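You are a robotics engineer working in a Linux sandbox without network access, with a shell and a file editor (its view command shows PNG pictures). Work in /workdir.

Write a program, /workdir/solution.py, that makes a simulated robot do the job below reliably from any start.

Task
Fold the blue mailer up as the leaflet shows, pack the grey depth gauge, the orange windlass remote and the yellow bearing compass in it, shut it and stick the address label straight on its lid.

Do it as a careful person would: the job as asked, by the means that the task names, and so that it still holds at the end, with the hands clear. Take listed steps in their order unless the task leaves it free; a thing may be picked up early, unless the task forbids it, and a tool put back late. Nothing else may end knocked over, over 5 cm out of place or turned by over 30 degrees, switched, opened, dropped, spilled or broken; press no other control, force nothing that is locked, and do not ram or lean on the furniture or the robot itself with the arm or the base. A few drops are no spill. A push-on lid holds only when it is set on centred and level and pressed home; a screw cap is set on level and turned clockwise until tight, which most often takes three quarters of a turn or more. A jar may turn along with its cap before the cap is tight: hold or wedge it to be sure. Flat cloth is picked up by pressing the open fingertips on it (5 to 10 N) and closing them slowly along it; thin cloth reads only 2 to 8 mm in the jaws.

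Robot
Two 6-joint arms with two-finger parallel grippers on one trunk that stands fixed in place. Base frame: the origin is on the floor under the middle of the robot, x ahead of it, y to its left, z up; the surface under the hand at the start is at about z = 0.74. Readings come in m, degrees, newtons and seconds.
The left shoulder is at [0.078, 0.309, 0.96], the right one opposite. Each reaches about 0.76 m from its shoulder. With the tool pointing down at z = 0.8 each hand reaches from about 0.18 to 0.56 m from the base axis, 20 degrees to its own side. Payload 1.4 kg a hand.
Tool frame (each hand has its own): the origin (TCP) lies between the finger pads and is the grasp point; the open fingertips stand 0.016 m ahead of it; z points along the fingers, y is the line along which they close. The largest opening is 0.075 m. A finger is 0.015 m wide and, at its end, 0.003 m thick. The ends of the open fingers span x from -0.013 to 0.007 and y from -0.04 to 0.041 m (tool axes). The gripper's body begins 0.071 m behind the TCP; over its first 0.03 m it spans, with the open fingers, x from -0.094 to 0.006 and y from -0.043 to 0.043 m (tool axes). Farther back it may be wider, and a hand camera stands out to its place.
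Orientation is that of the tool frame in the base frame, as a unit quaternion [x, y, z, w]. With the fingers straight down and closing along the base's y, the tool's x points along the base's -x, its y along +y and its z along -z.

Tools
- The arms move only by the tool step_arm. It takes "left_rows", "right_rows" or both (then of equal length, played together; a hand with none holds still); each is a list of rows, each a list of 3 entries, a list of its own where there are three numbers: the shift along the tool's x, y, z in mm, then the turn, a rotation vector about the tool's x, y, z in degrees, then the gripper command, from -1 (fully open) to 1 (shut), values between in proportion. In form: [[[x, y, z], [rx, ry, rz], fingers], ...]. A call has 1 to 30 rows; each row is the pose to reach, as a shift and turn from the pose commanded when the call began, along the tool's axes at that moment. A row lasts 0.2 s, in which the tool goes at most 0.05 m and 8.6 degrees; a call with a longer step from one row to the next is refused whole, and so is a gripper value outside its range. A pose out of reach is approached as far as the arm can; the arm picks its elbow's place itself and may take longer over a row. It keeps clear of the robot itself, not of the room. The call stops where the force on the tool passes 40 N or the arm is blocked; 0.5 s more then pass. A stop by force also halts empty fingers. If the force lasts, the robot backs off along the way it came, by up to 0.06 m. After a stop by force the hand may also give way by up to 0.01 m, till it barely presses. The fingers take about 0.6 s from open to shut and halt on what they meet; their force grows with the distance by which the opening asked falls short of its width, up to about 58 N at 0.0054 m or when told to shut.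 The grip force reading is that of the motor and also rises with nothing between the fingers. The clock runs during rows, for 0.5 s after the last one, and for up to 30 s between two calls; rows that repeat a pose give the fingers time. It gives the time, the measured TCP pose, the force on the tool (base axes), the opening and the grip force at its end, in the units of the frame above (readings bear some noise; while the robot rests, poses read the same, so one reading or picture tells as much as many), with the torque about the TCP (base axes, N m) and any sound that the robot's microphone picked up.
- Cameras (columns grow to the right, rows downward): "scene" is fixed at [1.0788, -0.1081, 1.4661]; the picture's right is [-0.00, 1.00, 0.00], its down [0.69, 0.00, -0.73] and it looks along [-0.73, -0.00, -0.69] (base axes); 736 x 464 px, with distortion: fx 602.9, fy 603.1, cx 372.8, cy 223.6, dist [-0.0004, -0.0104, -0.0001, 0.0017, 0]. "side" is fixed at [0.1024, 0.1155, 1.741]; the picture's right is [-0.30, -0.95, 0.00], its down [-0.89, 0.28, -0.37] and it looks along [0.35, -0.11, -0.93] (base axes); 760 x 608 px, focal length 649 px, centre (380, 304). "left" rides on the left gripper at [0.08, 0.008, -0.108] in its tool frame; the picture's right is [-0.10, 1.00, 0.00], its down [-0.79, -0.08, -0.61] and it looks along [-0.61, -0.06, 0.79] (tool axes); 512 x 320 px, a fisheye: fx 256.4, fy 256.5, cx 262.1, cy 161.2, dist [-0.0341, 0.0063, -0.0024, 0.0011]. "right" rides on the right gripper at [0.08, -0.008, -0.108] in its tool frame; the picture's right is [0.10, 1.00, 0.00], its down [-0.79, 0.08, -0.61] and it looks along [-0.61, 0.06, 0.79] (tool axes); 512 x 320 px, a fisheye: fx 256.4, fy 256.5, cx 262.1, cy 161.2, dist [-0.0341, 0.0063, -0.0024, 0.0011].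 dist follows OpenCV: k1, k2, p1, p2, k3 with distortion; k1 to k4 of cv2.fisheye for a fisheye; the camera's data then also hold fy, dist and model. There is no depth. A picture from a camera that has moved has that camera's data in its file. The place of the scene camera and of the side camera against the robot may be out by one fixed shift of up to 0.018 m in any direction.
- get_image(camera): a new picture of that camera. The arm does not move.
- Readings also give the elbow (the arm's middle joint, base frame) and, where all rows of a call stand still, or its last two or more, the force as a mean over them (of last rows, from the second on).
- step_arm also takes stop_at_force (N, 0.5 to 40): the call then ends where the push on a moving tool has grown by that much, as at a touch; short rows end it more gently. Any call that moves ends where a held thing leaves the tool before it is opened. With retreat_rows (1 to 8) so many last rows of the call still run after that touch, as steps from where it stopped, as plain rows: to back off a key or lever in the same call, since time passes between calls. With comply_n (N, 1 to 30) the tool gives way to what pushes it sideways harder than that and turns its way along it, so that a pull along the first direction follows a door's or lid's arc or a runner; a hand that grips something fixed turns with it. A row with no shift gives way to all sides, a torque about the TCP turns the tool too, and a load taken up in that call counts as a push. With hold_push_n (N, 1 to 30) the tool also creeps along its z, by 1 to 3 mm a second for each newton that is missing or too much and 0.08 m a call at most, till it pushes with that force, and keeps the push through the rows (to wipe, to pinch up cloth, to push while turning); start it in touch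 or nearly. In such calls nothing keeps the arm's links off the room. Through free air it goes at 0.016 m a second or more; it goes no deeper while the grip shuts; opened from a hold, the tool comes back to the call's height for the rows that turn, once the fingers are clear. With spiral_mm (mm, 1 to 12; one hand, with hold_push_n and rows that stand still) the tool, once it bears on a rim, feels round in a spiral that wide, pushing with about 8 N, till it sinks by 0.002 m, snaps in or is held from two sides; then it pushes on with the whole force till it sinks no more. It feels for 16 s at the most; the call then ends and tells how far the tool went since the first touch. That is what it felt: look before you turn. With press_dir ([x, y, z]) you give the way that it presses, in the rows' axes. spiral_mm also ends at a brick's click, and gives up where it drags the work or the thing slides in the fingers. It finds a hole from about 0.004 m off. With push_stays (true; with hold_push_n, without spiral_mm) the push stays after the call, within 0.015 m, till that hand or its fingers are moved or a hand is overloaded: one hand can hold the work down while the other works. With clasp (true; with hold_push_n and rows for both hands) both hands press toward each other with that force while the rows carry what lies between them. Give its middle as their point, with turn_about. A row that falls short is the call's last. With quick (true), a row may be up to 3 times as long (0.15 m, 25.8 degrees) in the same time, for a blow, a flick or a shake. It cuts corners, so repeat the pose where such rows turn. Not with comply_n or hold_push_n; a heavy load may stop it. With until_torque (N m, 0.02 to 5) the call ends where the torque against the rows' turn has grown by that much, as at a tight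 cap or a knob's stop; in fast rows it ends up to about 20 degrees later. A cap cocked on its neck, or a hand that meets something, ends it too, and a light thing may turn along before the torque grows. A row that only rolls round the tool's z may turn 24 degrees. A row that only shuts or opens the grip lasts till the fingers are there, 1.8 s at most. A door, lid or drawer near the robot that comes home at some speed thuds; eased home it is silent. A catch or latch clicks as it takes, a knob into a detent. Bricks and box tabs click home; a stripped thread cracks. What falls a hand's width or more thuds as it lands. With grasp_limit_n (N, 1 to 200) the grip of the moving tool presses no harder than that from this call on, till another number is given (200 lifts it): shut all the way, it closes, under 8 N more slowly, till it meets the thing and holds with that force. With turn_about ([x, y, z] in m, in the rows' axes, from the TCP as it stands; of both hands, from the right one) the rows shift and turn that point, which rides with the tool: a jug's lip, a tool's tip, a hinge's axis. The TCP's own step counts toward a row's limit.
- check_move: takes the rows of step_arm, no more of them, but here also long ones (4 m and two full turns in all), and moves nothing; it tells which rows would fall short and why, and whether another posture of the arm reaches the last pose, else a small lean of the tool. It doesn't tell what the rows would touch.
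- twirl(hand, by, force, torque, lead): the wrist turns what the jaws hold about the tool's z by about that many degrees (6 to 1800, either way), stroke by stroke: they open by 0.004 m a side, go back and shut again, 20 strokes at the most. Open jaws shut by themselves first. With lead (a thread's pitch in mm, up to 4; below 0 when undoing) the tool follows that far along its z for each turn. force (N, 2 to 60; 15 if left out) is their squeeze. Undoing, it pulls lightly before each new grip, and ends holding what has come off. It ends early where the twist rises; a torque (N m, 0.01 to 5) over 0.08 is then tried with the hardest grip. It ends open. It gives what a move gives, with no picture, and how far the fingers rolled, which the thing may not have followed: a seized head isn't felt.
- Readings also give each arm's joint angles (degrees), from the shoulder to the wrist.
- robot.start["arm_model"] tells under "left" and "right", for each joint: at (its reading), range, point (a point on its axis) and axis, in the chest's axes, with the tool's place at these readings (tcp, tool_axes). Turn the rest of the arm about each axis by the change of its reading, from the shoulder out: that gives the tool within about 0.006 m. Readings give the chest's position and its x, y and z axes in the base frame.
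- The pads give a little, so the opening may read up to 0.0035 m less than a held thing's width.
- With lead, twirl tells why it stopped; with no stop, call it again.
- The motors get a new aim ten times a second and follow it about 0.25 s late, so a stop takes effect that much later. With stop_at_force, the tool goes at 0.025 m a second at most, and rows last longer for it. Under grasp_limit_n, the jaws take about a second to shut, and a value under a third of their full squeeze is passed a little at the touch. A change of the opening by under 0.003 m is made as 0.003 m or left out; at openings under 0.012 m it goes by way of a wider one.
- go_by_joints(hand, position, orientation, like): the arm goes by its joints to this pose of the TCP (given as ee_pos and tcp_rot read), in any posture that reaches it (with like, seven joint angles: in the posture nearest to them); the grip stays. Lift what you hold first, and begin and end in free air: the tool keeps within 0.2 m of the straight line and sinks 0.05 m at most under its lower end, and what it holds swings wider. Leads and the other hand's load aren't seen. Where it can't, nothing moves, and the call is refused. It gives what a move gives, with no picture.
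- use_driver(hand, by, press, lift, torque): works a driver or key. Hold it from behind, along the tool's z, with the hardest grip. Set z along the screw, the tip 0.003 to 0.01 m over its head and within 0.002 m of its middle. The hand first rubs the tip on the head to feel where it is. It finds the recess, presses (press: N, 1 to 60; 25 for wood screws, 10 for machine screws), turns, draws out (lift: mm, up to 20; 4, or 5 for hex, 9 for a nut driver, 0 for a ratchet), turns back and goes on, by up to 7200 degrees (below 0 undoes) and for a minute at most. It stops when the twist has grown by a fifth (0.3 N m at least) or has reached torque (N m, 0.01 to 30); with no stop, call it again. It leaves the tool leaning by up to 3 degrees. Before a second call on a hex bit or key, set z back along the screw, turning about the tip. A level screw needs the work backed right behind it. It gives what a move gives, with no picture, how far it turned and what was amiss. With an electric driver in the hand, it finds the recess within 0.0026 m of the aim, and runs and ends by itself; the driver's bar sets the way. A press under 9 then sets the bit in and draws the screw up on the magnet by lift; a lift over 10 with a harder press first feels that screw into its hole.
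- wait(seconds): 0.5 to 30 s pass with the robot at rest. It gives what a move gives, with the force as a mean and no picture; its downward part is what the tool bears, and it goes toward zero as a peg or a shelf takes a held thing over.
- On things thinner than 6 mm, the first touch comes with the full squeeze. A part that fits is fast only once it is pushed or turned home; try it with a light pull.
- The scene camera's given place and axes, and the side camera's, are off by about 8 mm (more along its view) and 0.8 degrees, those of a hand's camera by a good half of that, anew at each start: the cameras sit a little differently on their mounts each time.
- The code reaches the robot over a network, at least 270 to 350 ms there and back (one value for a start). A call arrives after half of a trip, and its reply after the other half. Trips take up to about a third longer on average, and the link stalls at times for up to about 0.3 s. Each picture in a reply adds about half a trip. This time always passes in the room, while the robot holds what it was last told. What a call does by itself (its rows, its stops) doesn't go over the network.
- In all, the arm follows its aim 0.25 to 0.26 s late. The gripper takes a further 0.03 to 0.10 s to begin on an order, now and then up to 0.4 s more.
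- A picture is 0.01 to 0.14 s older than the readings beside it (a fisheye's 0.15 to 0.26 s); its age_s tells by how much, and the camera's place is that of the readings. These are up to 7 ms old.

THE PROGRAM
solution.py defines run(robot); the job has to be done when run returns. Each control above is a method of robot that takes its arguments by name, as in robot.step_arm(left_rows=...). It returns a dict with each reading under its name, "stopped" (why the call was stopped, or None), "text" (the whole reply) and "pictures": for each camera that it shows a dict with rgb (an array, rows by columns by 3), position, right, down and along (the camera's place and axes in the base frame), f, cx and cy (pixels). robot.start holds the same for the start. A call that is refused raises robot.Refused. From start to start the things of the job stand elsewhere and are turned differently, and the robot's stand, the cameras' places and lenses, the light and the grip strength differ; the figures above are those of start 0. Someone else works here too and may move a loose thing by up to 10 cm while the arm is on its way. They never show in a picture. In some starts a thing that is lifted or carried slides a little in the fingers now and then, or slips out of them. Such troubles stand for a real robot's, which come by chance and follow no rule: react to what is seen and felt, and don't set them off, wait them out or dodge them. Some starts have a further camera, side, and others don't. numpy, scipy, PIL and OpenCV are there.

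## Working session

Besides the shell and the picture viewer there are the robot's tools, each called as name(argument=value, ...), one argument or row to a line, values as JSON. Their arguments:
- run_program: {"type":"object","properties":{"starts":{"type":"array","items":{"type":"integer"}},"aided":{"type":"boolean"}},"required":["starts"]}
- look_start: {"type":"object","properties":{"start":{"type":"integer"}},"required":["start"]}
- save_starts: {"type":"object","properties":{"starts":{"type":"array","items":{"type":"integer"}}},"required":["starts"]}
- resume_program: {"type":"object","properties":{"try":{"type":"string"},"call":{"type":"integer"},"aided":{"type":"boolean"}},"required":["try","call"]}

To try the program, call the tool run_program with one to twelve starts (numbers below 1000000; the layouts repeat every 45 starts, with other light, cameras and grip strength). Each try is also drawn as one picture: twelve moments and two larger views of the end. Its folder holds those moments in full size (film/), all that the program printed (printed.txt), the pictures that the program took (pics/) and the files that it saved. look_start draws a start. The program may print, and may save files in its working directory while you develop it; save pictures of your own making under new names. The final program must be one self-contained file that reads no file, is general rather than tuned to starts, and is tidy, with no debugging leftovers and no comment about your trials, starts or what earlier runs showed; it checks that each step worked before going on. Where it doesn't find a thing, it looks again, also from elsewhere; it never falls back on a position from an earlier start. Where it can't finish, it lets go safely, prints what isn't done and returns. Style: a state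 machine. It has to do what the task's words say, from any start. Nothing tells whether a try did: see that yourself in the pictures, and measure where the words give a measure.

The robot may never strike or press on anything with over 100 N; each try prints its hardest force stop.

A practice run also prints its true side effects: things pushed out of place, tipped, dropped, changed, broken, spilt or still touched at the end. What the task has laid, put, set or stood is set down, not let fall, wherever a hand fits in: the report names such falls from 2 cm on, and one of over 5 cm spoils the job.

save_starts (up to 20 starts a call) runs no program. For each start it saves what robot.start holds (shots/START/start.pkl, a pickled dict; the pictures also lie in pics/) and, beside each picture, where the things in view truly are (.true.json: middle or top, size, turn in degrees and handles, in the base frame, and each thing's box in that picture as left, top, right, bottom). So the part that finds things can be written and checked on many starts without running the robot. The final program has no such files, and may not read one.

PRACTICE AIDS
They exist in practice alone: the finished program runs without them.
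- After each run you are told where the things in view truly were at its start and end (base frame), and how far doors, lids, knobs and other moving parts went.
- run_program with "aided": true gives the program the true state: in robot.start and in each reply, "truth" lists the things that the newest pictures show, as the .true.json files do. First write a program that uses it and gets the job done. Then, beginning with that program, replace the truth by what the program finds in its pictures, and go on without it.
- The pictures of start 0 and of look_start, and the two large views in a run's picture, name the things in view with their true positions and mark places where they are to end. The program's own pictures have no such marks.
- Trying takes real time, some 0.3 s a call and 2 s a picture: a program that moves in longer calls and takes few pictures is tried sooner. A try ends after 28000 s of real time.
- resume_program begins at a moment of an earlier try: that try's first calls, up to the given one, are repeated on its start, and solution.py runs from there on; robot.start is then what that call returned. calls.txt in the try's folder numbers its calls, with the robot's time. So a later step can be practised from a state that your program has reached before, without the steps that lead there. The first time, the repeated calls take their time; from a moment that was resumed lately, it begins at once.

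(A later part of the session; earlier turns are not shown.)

```bash
cd /workdir/dev; cat p60_hands.py
```

```text
# ---------------------------------------------------------------- choosing hands and places, and doing the folds

ROOMY, TIGHT = 0.7, 0.45
EITHER = (-1, 1)
ANY_LEAN = [(-180, 180), (-50, 50), (-45, 45)]
BACK_EAR_GRIP = [(0.08, 0.115), (0.02, 0.047), (-90, 120), EITHER]
WALL_GRIP = [(-0.042, 0.03), (0.022, 0.045), (-46, 46), EITHER]
FRONT_GRIP = [(-0.08, 0.08), (0.022, 0.04), (-46, 46), EITHER]
ANY_PUSH = [(0.016, 0.022)] + 2 * [(-180, 180), (-58, 58), (-45, 45)]
INNER_GRIP = [(-0.045, 0.045), (0.025, 0.052), (-100, 100), EITHER]
ROLL = [(-0.03, 0.025), (-45, 10), (14, 30)]
SEAT = [(-0.02, 0.02), EITHER, (-25, 25), (-14, 14), (0.004, 0.05)]


def card_balls(mailer):
    """The mailer's cut edges as balls in its own frame."""
    index = np.flatnonzero(SAMPLE_CUT & ~SAMPLE_SLIT)[::2]
    points = carry(mailer.at(np.eye(4)).frames()[SAMPLE_PANEL[index]], vector(*SAMPLE_PLACE[index].T, CARD / 2))
    return vector(*points.T, CARD / 2)


def hands_for(name):
    """Both hands, first the one on that panel's side."""
    return ('left', 'right') if name.startswith('left') else ('right', 'left')


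def either(hands, build, bounds):
    """The options to do one errand with one of these hands."""
    return [[Errand(hand, build, bounds)] for hand in hands]


class Hands(Workplace):
    """Plans manoeuvres and carries them out.

    An option is a list of errands: the first is to be done now, the others must be possible at the same place.
    """

    def __init__(self, robot):
        super().__init__(robot)
        self.wish = None        # the spot where the mailer had best lie
        self.cramped = False    # whether the last errand found no room, so that another spot is to be tried
        self.unsure = {}        # ranges of the folds that were worked on and are not yet measured
        self.letting_go = None  # the hand that helps with one errand, and its steps to leave the mailer
        self.hoist = None       # the hand that holds the back wall up, its step to do so, and its steps to leave
        self.carrier = None     # the hand that carries an item or the label

    def free_hands(self, first='left'):
        busy = self.hoist[0] if self.hoist else self.carrier
        return [hand for hand in (first, OTHER[first]) if hand != busy]

    def states_of(self, worker):
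        """A function that gives the states through which a worker takes the mailer, wherever that then lies."""
        folds = [step.card.folds for step in worker().steps][::-2]
        return lambda: [self.mailer] + [self.mailer.folded(state) for state in folds[::-1]]

    def bearing_down(self, press=15):
        """Makes the errands on which the other hand could hold the mailer still for a worker."""
        def hold(worker):
            pushes, states, hand = worker().steps, self.states_of(worker), OTHER[worker.hand]
            if not self.locked:
                return [Errand(hand, lambda *p: bear_down(states(), pushes, press, *p), [
                    (-0.05, 0.06 if self.mailer.folds['back'] > 3 else 0.24), (-0.16, 0.16), (-180, 180), (-40, 40), (0.035, 0.07)])]
            side = hand if hand in self.locked else self.locked[0]
            return [Errand(hand, lambda *p: wall_grip(states(), side, 12, *p), WALL_GRIP),
                    Errand(hand, lambda *p: wall_grip(states(), 'front', 10, *p), FRONT_GRIP)][:len(self.locked)]
        return hold

    def roomiest(self, errands, other, enough=ROOMY):
        """The plan for the first of the errands that has room, else the best one."""
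        plans = []
        for errand in errands:
            plans.append(self.plan(errand, other))
            if plans[-1].margin > enough:
                break
        return max(plans, key=lambda plan: plan.margin)

    def team(self, errand, hold):
        """The least margin and the plans of a worker and its helper, who take turns to make room for each other."""
        teams, other = [], None
        for attempt in range(3):
            worker = self.plan(errand, other)
            if worker.margin < 0 and other is None:
                return worker.margin, worker, None
            helper = self.roomiest(hold(worker), self.sweep(worker))
            teams.append((min(worker.margin, helper.margin), worker, helper))
            if helper.margin > min(teams[0][1].margin - 0.01, ROOMY) and worker.margin > min(teams[0][1].margin - 0.15, ROOMY):
                break
            other = self.sweep(self.roomiest(hold(worker), self.sweep(worker, 0.08)) if attempt == 0 else helper)
        return max(teams, key=lambda team: team[0])

    def choose(self, options, hold=None):
        """The least margin, the errand and the helper's errand of the first option that has room, else of the best."""
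        best = (-np.inf,)
        for errand, *others in options:
            if hold:
                margin, worker, helper = self.team(errand, hold)
            else:
                worker, helper = self.plan(errand, self.parked(OTHER[errand.hand])), None
                margin = worker.margin
            margin = min([margin] + [self.plan(other).margin for other in others if margin > 0])
            best = max(best, (margin, worker, helper), key=lambda choice: choice[0])
            if margin > ROOMY:
                break
        return best

    def station(self, errands):
        """The errands' least margin with the mailer at the spot that suits them best, and that spot."""
        balls, back, start = card_balls(self.mailer), inverse(self.mailer.place), spot_of(self.mailer.place)
        cuts = np.cumsum([3] + [len(errand.bounds) for errand in errands[:-1]])
        lack = min(self.room.gaps(moved_balls(self.mailer.place, balls)).min(), 0)

        def margins(tries):
            spots, *numbers = np.split(tries, cuts, 1)
            places, halfway = on_table(spots), on_table((spots + start) / 2)
            return np.column_stack(
                [self.room.gaps(moved_balls(places, balls)).min(1) / 0.008, (spots[:, 0] - self.room.edge - 0.06) / 0.025,
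                 (self.room.gaps(moved_balls(halfway, balls)).min(1) - lack) / 0.008 + 1.5]
                + [self.margins(errand.hand, errand.build(*own.T), None, places @ back) for errand, own in zip(errands, numbers)])

        wish = self.wish + self.cramped * self.random.uniform(-1, 1, 3) * (0.04, 0.05, 25)
        bounds = [(0.26, 0.44), (wish[1] - 0.12, wish[1] + 0.1), (-55, 35)]
        best = optimise(lambda tries: merit(margins(tries), -size((tries[:, :3] - wish) / (0.15, 0.5, 80))),
                        *zip(*bounds + [bound for errand in errands for bound in errand.bounds]), self.random, 360, 8)[0]
        return margins(best[None]).min(), best[:3]

    def way_to(self, spot):
        """Places through which the mailer can slide to a spot, or None."""
        balls, start, share = card_balls(self.mailer), spot_of(self.mailer.place), np.linspace(0, 1, 13)[:, None]

        def places(bends):
            bulge = bends[..., None, :3] * (1 - share) + bends[..., None, 3:] * share
            return on_table(start + share * (spot - start) + 4 * share * (1 - share) * bulge * (0.05, 0.05, 20))

        ends = self.room.gaps(moved_balls(on_table([start, spot]), balls)).min(1)
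        wanted = np.minimum(0.006, np.minimum(ends[0] + 0.01 * share, ends[1] + 0.01 * (1 - share)))[:, 0]

        def lack(bends):
            return np.maximum(wanted - self.room.gaps(moved_balls(places(bends), balls)).min(-1), 0).max(-1)

        bends = np.zeros(6)
        if lack(bends) > 0.001:
            bends = optimise(lambda tries: -lack(tries) - 0.0005 * size(tries), [-1] * 6, [1] * 6, self.random, 60, 6)[0]
        return list(places(bends)[2::2]) if lack(bends) < 0.005 else None

    def handles(self):
        """The standing flaps by which the mailer can be slid before it has a finished wall."""
        return [side + ' back ear' for side in ('right', 'left') if 65 < self.mailer.folds[side + ' back ear'] < 110]

    def slide(self, spot):
        """Slides the mailer to a spot, by a finished wall or else by a standing ear; tells whether it could.

        A back wall that is half up is held a little higher on the way: were it bent back, the lid would tip the blank over.
        """
        way = self.way_to(spot)
        if way is None:
            return False

        def states():
            back = self.mailer.folds['back']
            led = self.mailer.folded({'back': back + 6 * (20 < back < 70)})
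            raised = [led.at(shift(0, 0, 0.002) @ place) for place in [self.mailer.place] + way]
            return [self.mailer] + raised + [self.mailer.at(way[-1])]

        options = [option for side in self.locked for option in either(
            hands_for(side), lambda *p, side=side: wall_grip(states(), side, 0, *p), WALL_GRIP)]
        options = options or [option for name in self.handles() for option in either(
            hands_for(name), lambda *p, name=name: crank(self.mailer, name, [name], states(), [], 0, *p), BACK_EAR_GRIP)]
        margin, worker, _ = self.choose(options)
        if margin < 0.15:
            return False
        self.park(OTHER[worker.hand])
        steps = self.arrive(worker)
        self.grasp(worker.hand, steps)
        self.motion.move(worker.hand, steps['work'][:-1], speed=0.012, rate=3)
        self.motion.settle([worker.hand])
        self.mailer = steps['work'][-1].card
        self.motion.move(worker.hand, steps['work'][-1:] + steps['leave'], speed=0.015, slips=3)
        self.look(self.eyes.views(worker.hand, 'scene'), 0.007, 3)
        return True

    def prepare(self, options, hold=None):
        """Plans an errand and its helper, if need be after sliding the mailer to where there is room for them."""
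        margin, worker, helper = self.choose(options, hold)
        if margin < TIGHT and (self.locked or self.handles()) and self.mailer.folds['lid'] < 60:
            stations = []
            for errands in 3 * options:
                stations.append(self.station(errands))
                if max(stations, key=lambda station: station[0])[0] > (ROOMY if len(stations) < len(options) else TIGHT):
                    break
            for better, spot in sorted(stations, key=lambda station: -station[0]):
                if better > margin + 0.1 and self.slide(spot):
                    margin, worker, helper = self.choose(options, hold)
                    break
        self.cramped = margin < 0.05
        if self.cramped:
            raise Setback('there is no room for the hands')
        return worker, helper

    def arrive(self, errand, doubts=(), held=None):
        """Takes a hand to the start of its errand, looks at the mailer again, and gives the manoeuvre."""
        first, before = errand()['hover'][0], self.mailer.place
        self.travel(errand.hand, first.pose, first.told, held)
        self.look(self.eyes.views(errand.hand, 'scene'), doubts=doubts)
        way, angle = apart(before, self.mailer.place)
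        if way > 0.012 or angle > 5:
            raise Setback('the mailer has moved')
        steps = errand()
        self.motion.move(errand.hand, steps['hover'])
        self.motion.settle([errand.hand])
        return steps

    def grasp(self, hand, steps, force=25, thinnest=0.001):
        self.motion.move(hand, steps['enter'], speed=0.012)
        for limit in sorted({25, force}) if steps['shut'] else ():
            self.motion.move(hand, steps['shut'], grasp_limit_n=limit)
            if self.arms[hand].opening < thinnest:
                raise Setback('the fingers hold nothing')

    def begin(self, options, hold=None, doubts=()):
        """Plans one of the options, sets the helper on if it has one, and takes the worker to its start."""
        if self.hoist:
            worker = self.roomiest([errand for errand, *_ in options if errand.hand != self.hoist[0]], self.posture(self.hoist[0]))
            if worker.margin < 0.05:
                self.cramped = True
                raise Setback('there is no room beside the hand that holds the back wall')
            return worker, self.arrive(worker, doubts)
        worker, helper = self.prepare(options, hold)
        self.park(worker.hand if helper else OTHER[worker.hand])
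        if helper:
            steps = self.arrive(helper)
            self.grasp(helper.hand, steps)
            self.motion.move(helper.hand, steps['work'][-1], speed=0.008)
            self.letting_go = helper.hand, steps['leave']
        return worker, self.arrive(worker, doubts)

    def let_go(self):
        if self.letting_go:
            (hand, steps), self.letting_go = self.letting_go, None
            self.motion.move(hand, steps, speed=0.015, slips=3)

    def lower_hoist(self):
        if self.hoist:
            (hand, _, steps), self.hoist = self.hoist, None
            self.letting_go = hand, steps
        self.let_go()

    def verify(self, hand, expected):
        """Lets go of the mailer and measures the folds that were worked on."""
        self.mailer = self.mailer.folded(expected)
        self.let_go()
        self.measure(self.free_hands(hand), self.unsure)
        self.unsure = {}

    def withdraw(self, hand):
        """Frees a hand from whatever it was doing, far enough for its fingers to be clear of a wall between them."""
        arm, card = self.arms[hand], self.mailer.frames()
        pose, squeezing = arm.pose, arm.grip < arm.opening - 0.0008
        opening = min(arm.opening + 0.018, OPEN) if squeezing else arm.opening

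        def margin(tool):
            joints, stretch = arm.true.solve(tool)
            margins = self.room.margins(Posture(arm, joints, opening), card, self.posture(OTHER[hand]))
            return min(margins.min(), stretch / 5, 1.3)

        if squeezing or arm.load.any() or margin(pose) < 1.3 or carry(pose, (0, 0, TIP))[2] < TABLE + 0.075:
            ways = [length * unit(Z * up - pose[:3, 2]) for length in (0.08, 0.045) for up in (0, 0.6, 3)]
            away = max((shift(*way) @ pose for way in ways), key=margin)
            self.motion.move(hand, [Step(pose, opening)] * 3 + [Step(away, opening)], speed=0.012, slips=3, grasp_limit_n=200)

    def recover(self):
        """After a setback: takes the hands away and looks how things stand."""
        if self.mailer is None:
            return
        helper, self.letting_go = self.letting_go and self.letting_go[0], None
        if self.hoist and (self.cramped or self.arms[self.hoist[0]].opening < 0.001):
            helper, self.hoist = self.hoist[0], None
            self.unsure['back'] = (30, 90)
        if self.hoist:
            self.motion.move(*self.hoist[:2], speed=0.008, slips=3)
        free = self.free_hands(OTHER[helper or 'right'])
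        for hand in free:
            self.withdraw(hand)
        for hand in free:
            self.park(hand)
        if self.eyes.calibrated:
            middle = carry(self.mailer.place, 0.03 * Z)
            self.look([self.behold(free[self.random.integers(len(free))], middle), self.eyes.view('scene')], 0.01, 4,
                      ranges=self.unsure)
            self.measure(free, self.unsure)
            self.unsure = {}

    def pinch(self, name, along):
        """Creases a flat flap, so that its edge stands off the table."""
        worker, steps = self.begin(self.pinching(name, along))
        hand, rest = worker.hand, self.mailer.folds[name]
        self.unsure = {name: (0, 40)}
        self.motion.move(hand, steps['land'], speed=0.006)
        self.motion.move(hand, steps['squeeze'], grasp_limit_n=8)
        for part in (steps['lift'][:4], steps['lift'][4:]):
            self.motion.move(hand, part, grasp_limit_n=8, rate=3)
        caught = self.arms[hand].opening > 1.5 * steps['lift'][0].told
        self.motion.wait(10 if caught else 0.5)
        self.motion.move(hand, steps['leave'], grasp_limit_n=200, slips=3)
        self.verify(hand, {name: 0.6 * (rest + worker.numbers[3]) - 7 if caught else rest})

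    def pinching(self, name, along):
        return either(hands_for(name), lambda *p: edge_pinch(self.mailer, name, *p), [along, EITHER, (-35, 35), (31, 50)])

    def push_over(self, name, along, top, press):
        """Pushes a creased flap far over, so that it springs back to upright."""
        def states():
            angles = [angle for angle in (35, 55, 75, 95, 115, 130, 139) if self.mailer.folds[name] + 5 < angle < top - 3]
            return [self.mailer] + [self.mailer.folded({name: angle}) for angle in angles + [top, 0.595 * top]]

        worker, steps = self.begin(either(hands_for(name), lambda *p: push(states(), name, name, *p), [along] + ANY_PUSH),
                                   self.bearing_down(press), {name: 3})
        hand, ears = worker.hand, [side + ' front ear' for side in SIDE if name == 'front']
        self.unsure = {name: (0, 105)} | dict.fromkeys(ears, (-25, -5))
        self.motion.move(hand, steps['enter'], speed=0.012)
        boost = self.motion.bear(hand, steps['fold'], speed=0.008)
        self.motion.follow({hand: [steps['fold'][-1].boosted(boost)]}, speed=0.008)
        self.motion.wait(12)
        self.motion.move(hand, [step.boosted(min(boost, 1)) for step in steps['leave']], speed=0.015)
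        self.verify(hand, {name: 0.595 * top} | dict.fromkeys(ears, -14))

    def cranking(self, name, crease, tops, bounds, hands, end=None, gap=0.022):
        """The options to crank a crease by a flap. A flap that leads another crease is held a little farther in,
        because card that is bent back does not spring back."""
        def build(top, *grip):
            mailer = self.mailer.folded({name: self.mailer.folds[name] + 7 * (name != crease)})
            return stroke(mailer, name, crease, top, springs_to(top) if end is None else end, 5 * (name != crease), *grip, gap=gap)

        return [option for top in tops for option in either(hands, lambda *p, top=top: build(top, *p), bounds)]

    def crank_over(self, crease, options, doubts, force=200):
        worker, steps = self.begin(options, self.bearing_down(), doubts)
        hand, top = worker.hand, steps['work'][-1].card.folds[crease]
        self.grasp(hand, steps, force)
        rest = self.mailer.folds[crease]
        self.unsure = {crease: (min(rest, top) - 10, max(rest, 0.6 * top) + 6)}
        self.motion.move(hand, steps['work'])
        self.motion.wait(10)
        self.motion.move(hand, steps['ease'] + steps['leave'], speed=0.02, slips=3)
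        self.verify(hand, {crease: top if top < rest else max(0.59 * top - (7 if crease == 'back' else 2), rest)})

    def squeeze_over(self, name, top):
        """Folds a wing far over against the lid, so that it springs back to square."""
        def build(*p):
            return squeeze([self.mailer] + bending(self.mailer, {name: top}, {name: springs_to(top)}), name, *p)

        worker, steps = self.begin(either(hands_for(name), build, [(0.185, 0.215), (0.04, 0.048), (-75, 75), (0, 25), EITHER]),
                                   self.bearing_down(), {name: 3, 'lid': 3})
        hand, count = worker.hand, 1 + int(np.argmax([step.card.folds[name] for step in steps['fold']]))
        self.unsure = {name: (30, 110)}
        self.motion.move(hand, steps['enter'], speed=0.012)
        self.motion.move(hand, steps['fold'][:count], speed=0.008, slips=3, grasp_limit_n=200)
        self.motion.wait(10)
        self.motion.move(hand, steps['fold'][count:] + steps['leave'], speed=0.012, slips=3)
        self.verify(hand, {name: 0.58 * top})

    def raising(self, side, folds=()):
        def states():
            mailer = self.mailer.folded(dict(folds))
            rest = np.array([mailer.folds[name] for name in wall_parts(side)])
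            bends = [(angle, rest[1] + 5 * give, rest[2] + 11 * give) for angle, give in
                     ((7, 0.4), (18, 0.8), (32, 1), (48, 1), (64, 1), (80, 1), (88, 1)) if angle > rest[0] + 4]
            return [mailer] + [mailer.folded(dict(zip(wall_parts(side), bend))) for bend in bends + [(48, *rest[1:])]]

        return Errand(side, lambda *p: push(states(), side + ' inner', side + ' outer', *p), [(-0.035, 0.035)] + ANY_PUSH)

    def rolling(self, side, folds=()):
        return Errand(side, lambda *p: roll(self.mailer.folded(dict(folds)), side, *p), ROLL)

    def raise_side(self, side):
        """Creases a side wall by pushing its inner wall up."""
        outer, top, inner = wall_parts(side)
        steps = self.begin([[self.raising(side)]], self.bearing_down(), {inner: 3})[1]
        self.unsure = {outer: (0, 70), inner: (0, 80)}
        self.motion.move(side, steps['enter'], speed=0.012)
        self.motion.move(side, steps['fold'], speed=0.008)
        self.motion.wait(4)
        self.motion.move(side, steps['leave'], speed=0.015)
        self.verify(side, {outer: 45, inner: self.mailer.folds[inner] + 2})

    def roll_side(self, side):
        outer, top, inner = wall_parts(side)
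        steps = self.begin([[self.rolling(side)]], self.bearing_down(), {outer: 3, inner: 3})[1]
        self.unsure, clicks = {outer: (30, 90), inner: (10, 110)}, self.motion.clicks
        self.motion.move(side, steps['enter'] + steps['bend'][:3], speed=0.01, grasp_limit_n=200)
        self.motion.follow({side: steps['bend'][3:]}, 0.004, speed=0.006, slips=3)
        self.mailer = self.mailer.folded({top: 54})
        self.motion.follow({side: steps['comb']}, 0.004, speed=0.006, slips=3)
        self.motion.wait(8)
        self.motion.follow({side: steps['squeeze']}, 0.003, speed=0.004, slips=3)
        for again, light in (([], 6), ([(steps['again'], 6)], 11)):
            for part, force in again + [(steps['shut'][:2], 50), (steps['shut'][2:], 50)] + [([step] * 2, light) for step in steps['drag']]:
                if self.motion.clicks == clicks:
                    self.motion.move(side, part, speed=0.002, slips=3, grasp_limit_n=force)
        self.motion.move(side, steps['leave'], speed=0.012, slips=3, grasp_limit_n=200)
        self.check_lock(side, clicks)

    def seat_side(self, side):
        clicks, options = self.motion.clicks, either(hands_for(side), lambda *p: seat(self.mailer, side, *p), SEAT)
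        worker, steps = self.begin(options, doubts={side + ' outer': 2})
        self.unsure = {side + ' outer': (30, 90), side + ' inner': (10, 110)}
        self.motion.move(worker.hand, steps['enter'], speed=0.008)
        for step in steps['work']:
            self.motion.move(worker.hand, [step] * 2, speed=0.003)
        self.motion.move(worker.hand, steps['leave'], speed=0.01)
        self.check_lock(side, clicks)

    def check_lock(self, side, clicks):
        """Takes a wall as locked if its tabs have clicked, and else measures how it stands."""
        standing = dict(zip(wall_parts(side), (90, 82, 98)))
        if self.motion.clicks == clicks:
            self.verify(side, standing)
            if self.mailer.folds[side + ' outer'] < 82:
                self.mailer = self.mailer.folded({side + ' top': 54, side + ' inner': 62})
            return
        self.locked.append(side)
        self.unsure = {}
        self.mailer = self.mailer.folded(standing | dict.fromkeys(ears_of(side), 90) | {'front': 88.5, 'back': 89})
        self.lower_hoist()
        self.look(self.eyes.views(*SIDE, 'scene'), 0.008, 4, {'lid': 3})
```

```bash
cd /workdir/dev; cat p57_pack.py p44_things.py x_dev.py e40.py
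```

```text
# ---------------------------------------------------------------- ways to handle the items

SLOTS = dict(zip(ITEMS, ((0.012, 0.051), (0.006, -0.002), (0.008, -0.056))))


def item_balls(shape):
    """An item as balls in its own frame."""
    (length, width), radius = shape.half - 0.011, 0.012
    return np.array([(x, y, shape.height / 2, radius) for x in np.linspace(-length, length, 4) for y in (-width, 0, width)])


def item_grip(shape, along, lean, flip):
    """The tool's pose in the frame of an item that it holds across its width."""
    return tool_at(leaning(90 - 90 * sign(flip), 0, lean), vector(along, 0, 0.0055), vector(corner(lean), 0, TIP))


def take(mailer, shape, place, grip, askew, tilt):
    """Takes an item up; the jaws may come down askew, and then turn it as they shut."""
    width, middle = 2 * shape.half[1], np.array([0, 0, shape.height / 2])
    slant = np.radians(askew) * (shape.turns > 1)
    chord = width / np.cos(slant) + 0.014 * abs(np.tan(slant))
    opening = np.minimum(chord + 0.016, OPEN)
    pose = place @ frame(turn(Z, askew)) @ hinge(middle, X, tilt) @ grip
    return Manoeuvre(
        margins=[(OPEN - chord) / 0.008], liking=-(slant / 0.6) ** 2 - (tilt / 15) ** 2,
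        hover=[Step(backed_off(pose, 0.04), opening, card=mailer)], enter=[Step(pose, opening, card=mailer)],
        shut=[Step(pose, width, told=0)] * 2,
        lift=[Step(shift(0, 0, 0.01) @ pose, width, told=0), Step(backed_off(shift(0, 0, 0.015) @ pose, 0.03), width, card=mailer, told=0)])


def rake(mailer, shape, place, heading, length, opening, flip, yaw, *leans):
    """Pushes or pulls an item along a heading of its own; fingertips that are spread keep it from turning."""
    rotation = leaning(90 - 90 * sign(flip) + yaw, *leans)
    rim = (FINGER_RIM + np.sign(FINGER_RIM) * Y * opening / 2 - (0, 0, TIP)) @ np.swapaxes(rotation, -1, -2)
    rise = 0.001 - rim[..., 2].min(-1)
    ahead = np.where(rim[..., 2] + rise[..., None] < shape.height + 0.002, rim[..., 0], -1).max(-1)
    behind = ahead + size(turn(Z, heading)[:2, 0] * shape.half)

    def step(on, up=0.0):
        pose = place @ frame(turn(Z, heading)) @ tool_at(rotation, vector(on - behind, 0, rise + up))
        return Step(pose, opening, card=mailer if up else None)

    return Manoeuvre(
        liking=-0.4 * rotation[..., 2, 2], hover=[step(-0.005, 0.027)], enter=[step(-0.005, 0.005), step(-0.005)],
        work=[step(share * length) for share in (0, 0.5, 1)], leave=[step(length - 0.004, up) for up in (0.005, 0.035)],
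        passing=[step(share * length, 0.005) for share in (0.5, 1)])


def lay(mailer, shape, place, grip, cant, drop=0.09):
    """Lowers an item to its place, canted about its length, and lets it go."""
    width = 2 * shape.half[1]
    pose = place @ hinge(vector(0, -sign(cant) * shape.half[1], 0), X, cant) @ grip
    free = shift(*(mailer.place[:3, 0] * -0.005)) @ pose
    return Manoeuvre(
        liking=-(cant / 20) ** 2, hover=[Step(shift(0, 0, drop) @ free, width, card=mailer, told=0)],
        lower=[Step(shift(0, 0, up) @ free, width, card=mailer, told=0) for up in (0.05, 0.025)]
        + [Step(shift(0, 0, 0.006) @ pose, width, told=0), Step(pose, width, -2 * Z, told=0)],
        leave=[Step(pose, width + 0.005, card=mailer)] * 2
        + [Step(shift(0, 0, up) @ free, width + 0.005, card=mailer) for up in (0.035, 0.08)])


def fetching(fetch, bring):
    """A manoeuvre at a loose thing and one at the mailer, as one."""
    for step in fetch.steps:
        step.loose = True
    return Manoeuvre(list(fetch.margins) + list(bring.margins), fetch.liking + bring.liking, **fetch.parts,
                     **{'then ' + part: steps for part, steps in bring.parts.items()})


# ---------------------------------------------------------------- the things on the table

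GROUND, GREYS = ('wood', 'green', 'blue'), ('grey', 'dark', 'white')
BOARD_TOP, FEEDER_TOP = TABLE + 0.009, TABLE + 0.075


def rounded(length, width, radius, middle=0.0):
    """The outline of a rectangle with round corners, its length along x."""
    return np.array([(middle + sx * (length / 2 - radius) + radius * math.cos(a), sy * (width / 2 - radius) + radius * math.sin(a))
                     for k, (sx, sy) in enumerate(((1, 1), (-1, 1), (-1, -1), (1, -1)))
                     for a in np.radians(90 * k + np.linspace(5, 85, 5))])


class Shape:
    """How a thing looks: outlines that have its own shades, within others (or a rim) that have the other shades.

    sheen names the shades that its edge may also have, where it gleams or blurs into the ground.
    """

    def __init__(self, outlines, height, own, other=GROUND, around=None, turns=180, sheen=()):
        self.outlines, self.height, self.own, self.other, self.around, self.turns = outlines, height, own, other, around, turns
        self.half, self.sheen = abs(np.vstack(outlines)).max(0), sheen

    def patterns(self, yaw, cell):
        half = int((size(np.vstack(self.around or self.outlines)).max() + 0.026) / cell)
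        inner, outer = np.zeros((2, 2 * half + 1, 2 * half + 1), np.uint8)
        for image, outlines in ((inner, self.outlines), (outer, self.around or ())):
            for outline in outlines:
                corners = (outline @ turn(Z, yaw)[:2, :2].T / cell + half)[:, ::-1]
                cv2.fillPoly(image, [(8 * corners).round().astype(np.int32)], 1, shift=3)
        if not self.around:
            outer = cv2.dilate(inner, np.ones((9, 9), np.uint8))
        outer &= 1 - inner
        return np.float32(inner / inner.sum()), np.float32(-(outer / outer.sum()))

    def rim(self, count=48):
        """Evenly spaced points of the first outline, and its normals there."""
        loop = np.vstack([self.outlines[0], self.outlines[0][:1]])
        way = np.r_[0, np.cumsum(size(np.diff(loop, axis=0)))]
        points, ahead = (vector(*(np.interp(np.arange(count) * way[-1] / count + on, way, c) for c in loop.T), 0)
                         for on in (0, 1e-4))
        return points, unit(cross(ahead - points, Z))


FEEDER = (0.039, 0.118, 0.12)
BLANK = Shape([panel[3] for panel in PANELS.values()], 0, ['blue'], ['wood', 'green', 'teal', 'orange', 'yellow'], turns=360)
BOARD = Shape([rounded(0.28, 0.16, 0.002)], 0, ['green'], ['wood', 'blue'])
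LABEL = Shape([rounded(0.09, 0.07, 0.001)], 0, ['white'], ['dark'], [rounded(*FEEDER[1:], 0.002, FEEDER[0])], 360)
LEAFLET = Shape([rounded(0.03, 0.42, 0.001, 0.015)], 0, GREYS, around=[rounded(0.055, 0.48, 0.001, 0.0025)], turns=360)
LEAFLET_BOX = frame(turn(Y, 28)) @ shift(0.1, 0, 0.14)
ITEMS = {'grey depth gauge': Shape([rounded(0.075, 0.052, 0.006)], 0.018, GREYS),
         'orange windlass remote': Shape([rounded(0.1, 0.042, 0.006)], 0.018, ['orange'], sheen=['wood']),
         'yellow bearing compass': Shape([rounded(0.056, 0.056, 0.028)], 0.019, ['yellow'], turns=1, sheen=['wood', 'white'])}


def search(views, shape, level, cell=0.004, step=10, region=(-0.15, 1.0, -0.85, 0.8), yaws=None):
    """The place where the views best show a shape that stands at a level, and how well."""
    xs, ys = np.arange(*region[:2], cell), np.arange(*region[2:], cell)
    maps = np.array([view.from_above(view.evidence(shape.own, shape.other), level + shape.height / 2, xs, ys)
                     for view in views])
    evidence, best = (maps.sum(0) / np.maximum(abs(maps).sum(0), 1)).astype(np.float32), (-np.inf,)
    for yaw in range(*(yaws or (0, shape.turns)), step):
        inner, outer = (np.maximum(cv2.matchTemplate(np.pad(evidence, len(pattern) // 2), pattern, cv2.TM_CCORR), 0)
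                        for pattern in shape.patterns(yaw, cell))
        _, score, _, (j, i) = cv2.minMaxLoc(inner * outer)
        best = max(best, (math.sqrt(score), yaw, xs[i], ys[j]))
    return frame(turn(Z, best[1]), (best[2], best[3], level)), best[0]


def near_edge(views, farthest):
    """How far ahead of the robot the table's wood begins."""
    xs, ys, steps = np.arange(0.04, farthest, 0.002), np.arange(-0.6, 0.5, 0.01), 0
    for view in views:
        wood = view.from_above(view.evidence(['wood'], GREYS + ('teal',)), TABLE, xs, ys)
        wood *= ~view.hidden(vector(xs[:, None], ys, TABLE).reshape(-1, 3)).reshape(wood.shape)
        steps += (np.maximum(wood[6:], 0) * np.maximum(-wood[:-6], 0)).sum(1)
    return xs[3 + np.convolve(steps, np.ones(5), 'same').argmax()]


def outline_match(views, shape, places, other=None, card=None):
    """How well the views show the shape's silhouette at each of the places, up to 1; card is what may hide it."""
    points, normals = shape.rim()
    places, middle = places[:, None], np.median(places, 0)
    total, count = 0, 0
    for view in views:
        eye = carry(inverse(frame(middle[:3, :3], middle[:3, 3])), view.eye)
        edge = points + scaled(Z, shape.height * (((eye - points) * normals).sum(1) < 0))
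        seen = view.shows(view.project(carry(middle, edge))) & ~view.hidden(carry(middle, edge))
        if card is not None:
            seen &= first_hits(card, view.eye, carry(middle, edge + 0.004 * normals + 0.004 * Z))[0] > 0.995
        if seen.any():
            image = view.evidence([*shape.own, *shape.sheen], other or shape.other)
            for out in (0.001, 0.0025, 0.004):
                inner, outer = (view.sample(image, view.project(carry(places, (edge + way * normals)[seen])))
                                for way in (-out, out))
                total, count = total + (inner - outer).sum(1), count + 2 * seen.sum()
    return total / max(count, 100) + np.zeros(len(places))


def refine(views, shape, place, doubt, random, **options):
    """The best place within doubt (m along x, m along y, degrees) of the given one, and its match."""
    def places(tries):
        return place @ frame(turn(Z, tries[..., 2] * (shape.turns > 1)), tries * (1, 1, 0))

    best, match = optimise(lambda tries: outline_match(views, shape, places(tries), **options),
                           -np.array(doubt), doubt, random, 150, 7)
    return places(best), match


# ---- development harness
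import sys, pickle, glob, os, time, traceback, collections
np.set_printoptions(precision=3,suppress=True,linewidth=200)
SHORT=lambda n:n.replace('blue mailer ','').replace('lid wing','wing').replace('wall top','top').replace(' wall','').replace('lid tuck','tuck').replace('tuck flap','tuck')
ABB=lambda k:k.replace('right ','R').replace('left ','L').replace(' ear','E').replace('front','fr').replace('back','bk')
class Spy:
    def __init__(s,robot,n=0): s.r=robot; s.n=n; s.truth={}; s.log=[]; s.job=None; s.fresh={}
    def __getattr__(s,k):
        a=getattr(s.r,k)
        if k in('start','Refused') or not callable(a): return a
        def f(**kw):
            try: r=a(**kw)
            finally: s.n+=1
            if k=='get_image':
                for t in r.get('truth') or []: s.truth[t['name']]=t; s.fresh[t['name']]=s.n
                s.log.append(dict(n=s.n,cam=kw['camera'],truth=r.get('truth'),state=freeze(s.job)))
            elif r.get('stopped') or any(w in r.get('text','') for w in('out of reach','sound','click','heard')): P('  !!',s.n,r.get('stopped'),[l[:150] for l in r['text'].split('\n') if not l.startswith(('left_','right_','chest','time','stopped'))])
            return r
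        return f
LINES=[]
def P(*a): LINES.append(' '.join(str(x) for x in a))
def freeze(j):
    def plain(o):
        if isinstance(o,dict): return {k:plain(v) for k,v in o.items() if k not in('robot','pictures','truth','arm_model','random','letting_go','step','hoist','taken')}
        if isinstance(o,(list,tuple)): return type(o)(plain(v) for v in o)
        if type(o).__name__=='View': return dict(__cls='View',**{k:v for k,v in o.__dict__.items() if k in('size','focal','centre','fisheye','dist','nominal','camera')})
        if type(o).__name__ in('Arm','Motion','Eyes','Room','Mailer','Linkage') or o is j: return dict(__cls=type(o).__name__,**plain({k:v for k,v in o.__dict__.items() if not(k=='arms' and o is not j)}))
        if isinstance(o,np.ndarray): return o.copy()
        return o
    return plain(j)
def thaw(d,robot,cls=None):
    def build(o):
        if isinstance(o,dict) and '__cls' in o:
            x=object.__new__((cls or Dev) if o is d else globals()[o['__cls']]); x.__dict__.update({k:build(v) for k,v in o.items() if k!='__cls'}); return x
        if isinstance(o,dict): return {k:build(v) for k,v in o.items()}
        if isinstance(o,(list,tuple)): return type(o)(build(v) for v in o)
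        return o.copy() if isinstance(o,np.ndarray) else o
    j=build(d)
    for a in j.arms.values(): a.step=None
    for v in getattr(j.eyes,'last',{}).values(): v.mask=np.zeros(v.size[::-1],np.uint8)
    j.motion.arms=j.eyes.arms=j.arms; j.motion.robot=j.eyes.robot=robot; j.random=np.random.default_rng(1); j.letting_go=None; j.hoist=None
    j.room.__dict__.setdefault('edge',0.)
    for k,v in DEFAULTS.items(): j.__dict__.setdefault(k,copy.copy(v))
    return j
DEFAULTS={'put_off':[],'item':None,'cramped':False,'labelled':False,'taken':None}
def true_folds(j): return {SHORT(t['name']):t['now'] for t in j.motion.robot.truth.values() if 'now' in t}
def brief(F): return ' '.join('%s=%.0f'%(ABB(k),v) for k,v in F.items() if abs(v)>=1.5 and not 88.5<v<91.5 or k in('lid',) and abs(v)>1.5)
def errs(j):
    T=true_folds(j); F=j.motion.robot.fresh
    return ' '.join('%s %.0f/%.0f'%(ABB(k),j.mailer.folds[k],v) for k,v in T.items() if abs(v-j.mailer.folds[k])>2.5 and k.split()[-1] not in('top',) and not(k.split()[0] in j.locked and 'inner' in k))
def tr(j,n):
    t=j.motion.robot.truth.get({'label':'address label'}.get(n,n))
    return '%s yaw %.0f tilt %.0f'%(t['centre'],t['yaw'],t['tilt']) if t else '-'
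def sp(p): return '(%.3f %.3f %.0f)'%tuple(p)
class Dev(Job):
    def choose(s,options,hold=None):
        t=time.process_time(); r=super().choose(options,hold)
        P('  choose %.1f'%r[0],r[1].hand[0],r[1].numbers.round(3).tolist(),s.margins(r[1].hand,r[1].build(*r[1].numbers[:,None]))[0].round(1) if r[0]<.7 else '',*(('help %.1f'%r[2].margin,r[2].numbers.round(2).tolist()) if r[2] else ()),'%.0fs'%(time.process_time()-t)); return r
    def station(s,errands):
        t=time.process_time(); r=super().station(errands); P('  station %.1f'%r[0],sp(r[1]),errands[0].hand[0],'%.0fs'%(time.process_time()-t)); return r
    def plan(s,errand,other=None):
        r=super().plan(errand,other)
        if 'rake_item' in (sys._getframe(1).f_code.co_name,sys._getframe(2).f_code.co_name): P('  rake %.1f'%r.margin,np.round(errand.build.args,3).tolist(),r.numbers.round(3).tolist(),s.margins(r.hand,r.build(*r.numbers[:,None]))[0].round(1))
        return r
    def find_things(s):
        r=super().find_things(); P('  edge %.3f'%s.room.edge,[round(t['centre'][0]-.41,3) for n,t in s.motion.robot.truth.items() if 'basket' in n]); return r
    def slide(s,spot):
        r=super().slide(spot); P('  slide',r,sp(spot),'->',sp(spot_of(s.mailer.place))); return r
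    def look(s,views,*a,**k):
        f=super().look(views,*a,**k); R=k.get('ranges') or {}
        P('  ',s.motion.robot.n,'look',''.join(v.camera[0] for v in views),'q%.2f'%f.quality,sp(spot_of(s.mailer.place)),' '.join('%s=%.0f%s'%(ABB(n),f.mailer.folds[n],'' if f.shows(n) else '?') for n in R),'|',errs(s)); return f
    def sight(s,name,views):
        r=super().sight(name,views); P('  ',s.motion.robot.n,'sight',name.split()[-1],r,'%.2f'%MATCH[0],sp(spot_of(s.places[name])) if r else '',tr(s,name)); return r
    def check_grip(s,shape,views,doubt,sag=np.eye(4)):
        e=s.arms[s.carrier].pose@inverse(s.grip)@sag; r=super().check_grip(shape,views,doubt,sag); d=inverse(e)@MATCH[1] if len(MATCH)>1 else e
        P('  ',s.motion.robot.n,'grip',r,'%.2f'%MATCH[0],(1000*d[:2,3]).round(1),'%.1f'%yaw_of(d),'expected',e[:3,3].round(3),'%.0f'%yaw_of(e),tr(s,s.item or 'label')); return r
    def grasp(s,hand,steps,*a):
        try: super().grasp(hand,steps,*a)
        finally:
            if steps['shut']: P('  ',s.motion.robot.n,'grasp',hand[0],'%.1f'%(1000*s.arms[hand].opening))
MATCH=[0]; _refine=refine
def refine(*a,**k):
    r=_refine(*a,**k); MATCH[:]=r[::-1]; return r
_wait=Motion.wait
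def _spy_wait(s,seconds):
    _wait(s,seconds)
    if seconds>=3 and isinstance(s.robot,Spy) and PEEK:
        j=s.robot.job; j.eyes.view('scene'); T=true_folds(j)
        P('  ',s.robot.n,'held',' '.join('%s=%.1f'%(ABB(n),T.get(n,-99)) for n in j.unsure),' '.join('%s op %.1f lag %.1f F %s'%(h[0],1000*a.opening,1000*apart(a.pose,a.meant)[0],a.force.round()) for h,a in s.arms.items() if a.load.any()))
Motion.wait=_spy_wait; PEEK=True
TRACED={'pinch','roll_side','seat_side','raise_side','shut_lid','lay_item','peel_label','lay_label'}
PEEKED={'seat_side','shut_lid'}
_order=Motion.order; CALLS=[]
def _spy_order(s,tool,**k):
    spy=s.robot; stack=[]; f=sys._getframe(1)
    while f: stack.append(f.f_code.co_name); f=f.f_back
    line=[fr.lineno for fr in traceback.extract_stack() if fr.name in TRACED|{'push_over','crank_over','squeeze_over'}]
    try: _order(s,tool,**k)
    finally:
        if isinstance(spy,Spy) and spy.job is not None:
            j=spy.job; free=any(w in stack for w in('travel','settle','arrive','approach','recover','verify','prepare'))
            r=dict(n=spy.n,tool=tool,stack=stack[:8],line=line,t=s.reply['time'],stopped=s.reply['stopped'],args={a:b for a,b in k.items() if 'rows' not in a},rows={h:len(k.get(h+'_rows',())) for h in SIDE},
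                arms={h:dict(pose=a.pose,meant=a.meant,aim=a.aim.copy(),goal=a.goal.copy(),reading=a.reading.copy(),load=np.array(a.load),force=a.force.copy(),opening=a.opening,grip=a.grip,squeeze=a.squeeze,moment=s.reply.get(h+'_moment')) for h,a in s.arms.items()},
                place=j.mailer.place if j.mailer else None)
            if PEEK and tool=='step_arm' and not free and PEEKED&set(stack):
                reply=spy.r.get_image(camera='scene'); spy.n+=1
                r['truth']=reply.get('truth'); spy.log.append(dict(n=spy.n,cam='scene',truth=r['truth'],state=freeze(j),peek=1))
            CALLS.append(r)
Motion.order=_spy_order
def stored(run,n): return pickle.load(open('/workdir/runs/%s/cp.pkl'%run,'rb'))[n]
def drive(robot,resume=None,until='done',cls=None,patience=99,state=None):
    spy=Spy(robot); cps={}
    if resume:
        first,d=stored(*resume); spy.n=resume[1]; j=thaw(d,spy,cls); state=state or first
    else: j=(cls or Dev)(spy); state='survey'
    spy.job=j; visits=collections.Counter(); hurt=False; sets=[]; times=[]
    try:
        while state not in('done',until) and visits[state]<min(STATES[state][1],{'lock the walls':12}.get(state,99)) and len(sets)<=patience:
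            visits[state]+=1
            try:
                if hurt: j.recover(); hurt=False
                cps[spy.n]=(state,freeze(j)); P('#',spy.n,state,'t%.0f cpu%.0f'%(j.motion.reply['time'],time.process_time()),'|',brief(true_folds(j)))
                state=getattr(j,STATES[state][0].__name__)()
            except Setback as e:
                w=[f.name for f in traceback.extract_tb(e.__traceback__)][1:]; P('  SETBACK',spy.n,e,'/'.join(w)); hurt=True; sets.append('%d %s: %s'%(spy.n,state,str(e)[:70]))
        if not hurt: cps[spy.n]=(state,freeze(j))
    except Exception: P(traceback.format_exc()); print(traceback.format_exc()[-900:])
    finally:
        if type(robot).__name__!='Nobody':
            pickle.dump(cps,open('cp.pkl','wb')); pickle.dump(spy.log,open('log.pkl','wb')); pickle.dump(CALLS,open('calls.pkl','wb')); open('trace.txt','w').write('\n'.join(LINES)+'\n')
            print('END',state,spy.n,'t%.0f cpu%.0f'%(j.motion.reply['time'],time.process_time()),brief(true_folds(j))); print('\n'.join(sets[:8]))
    return j,state,sets
def run(robot): drive(robot,patience=6)
```

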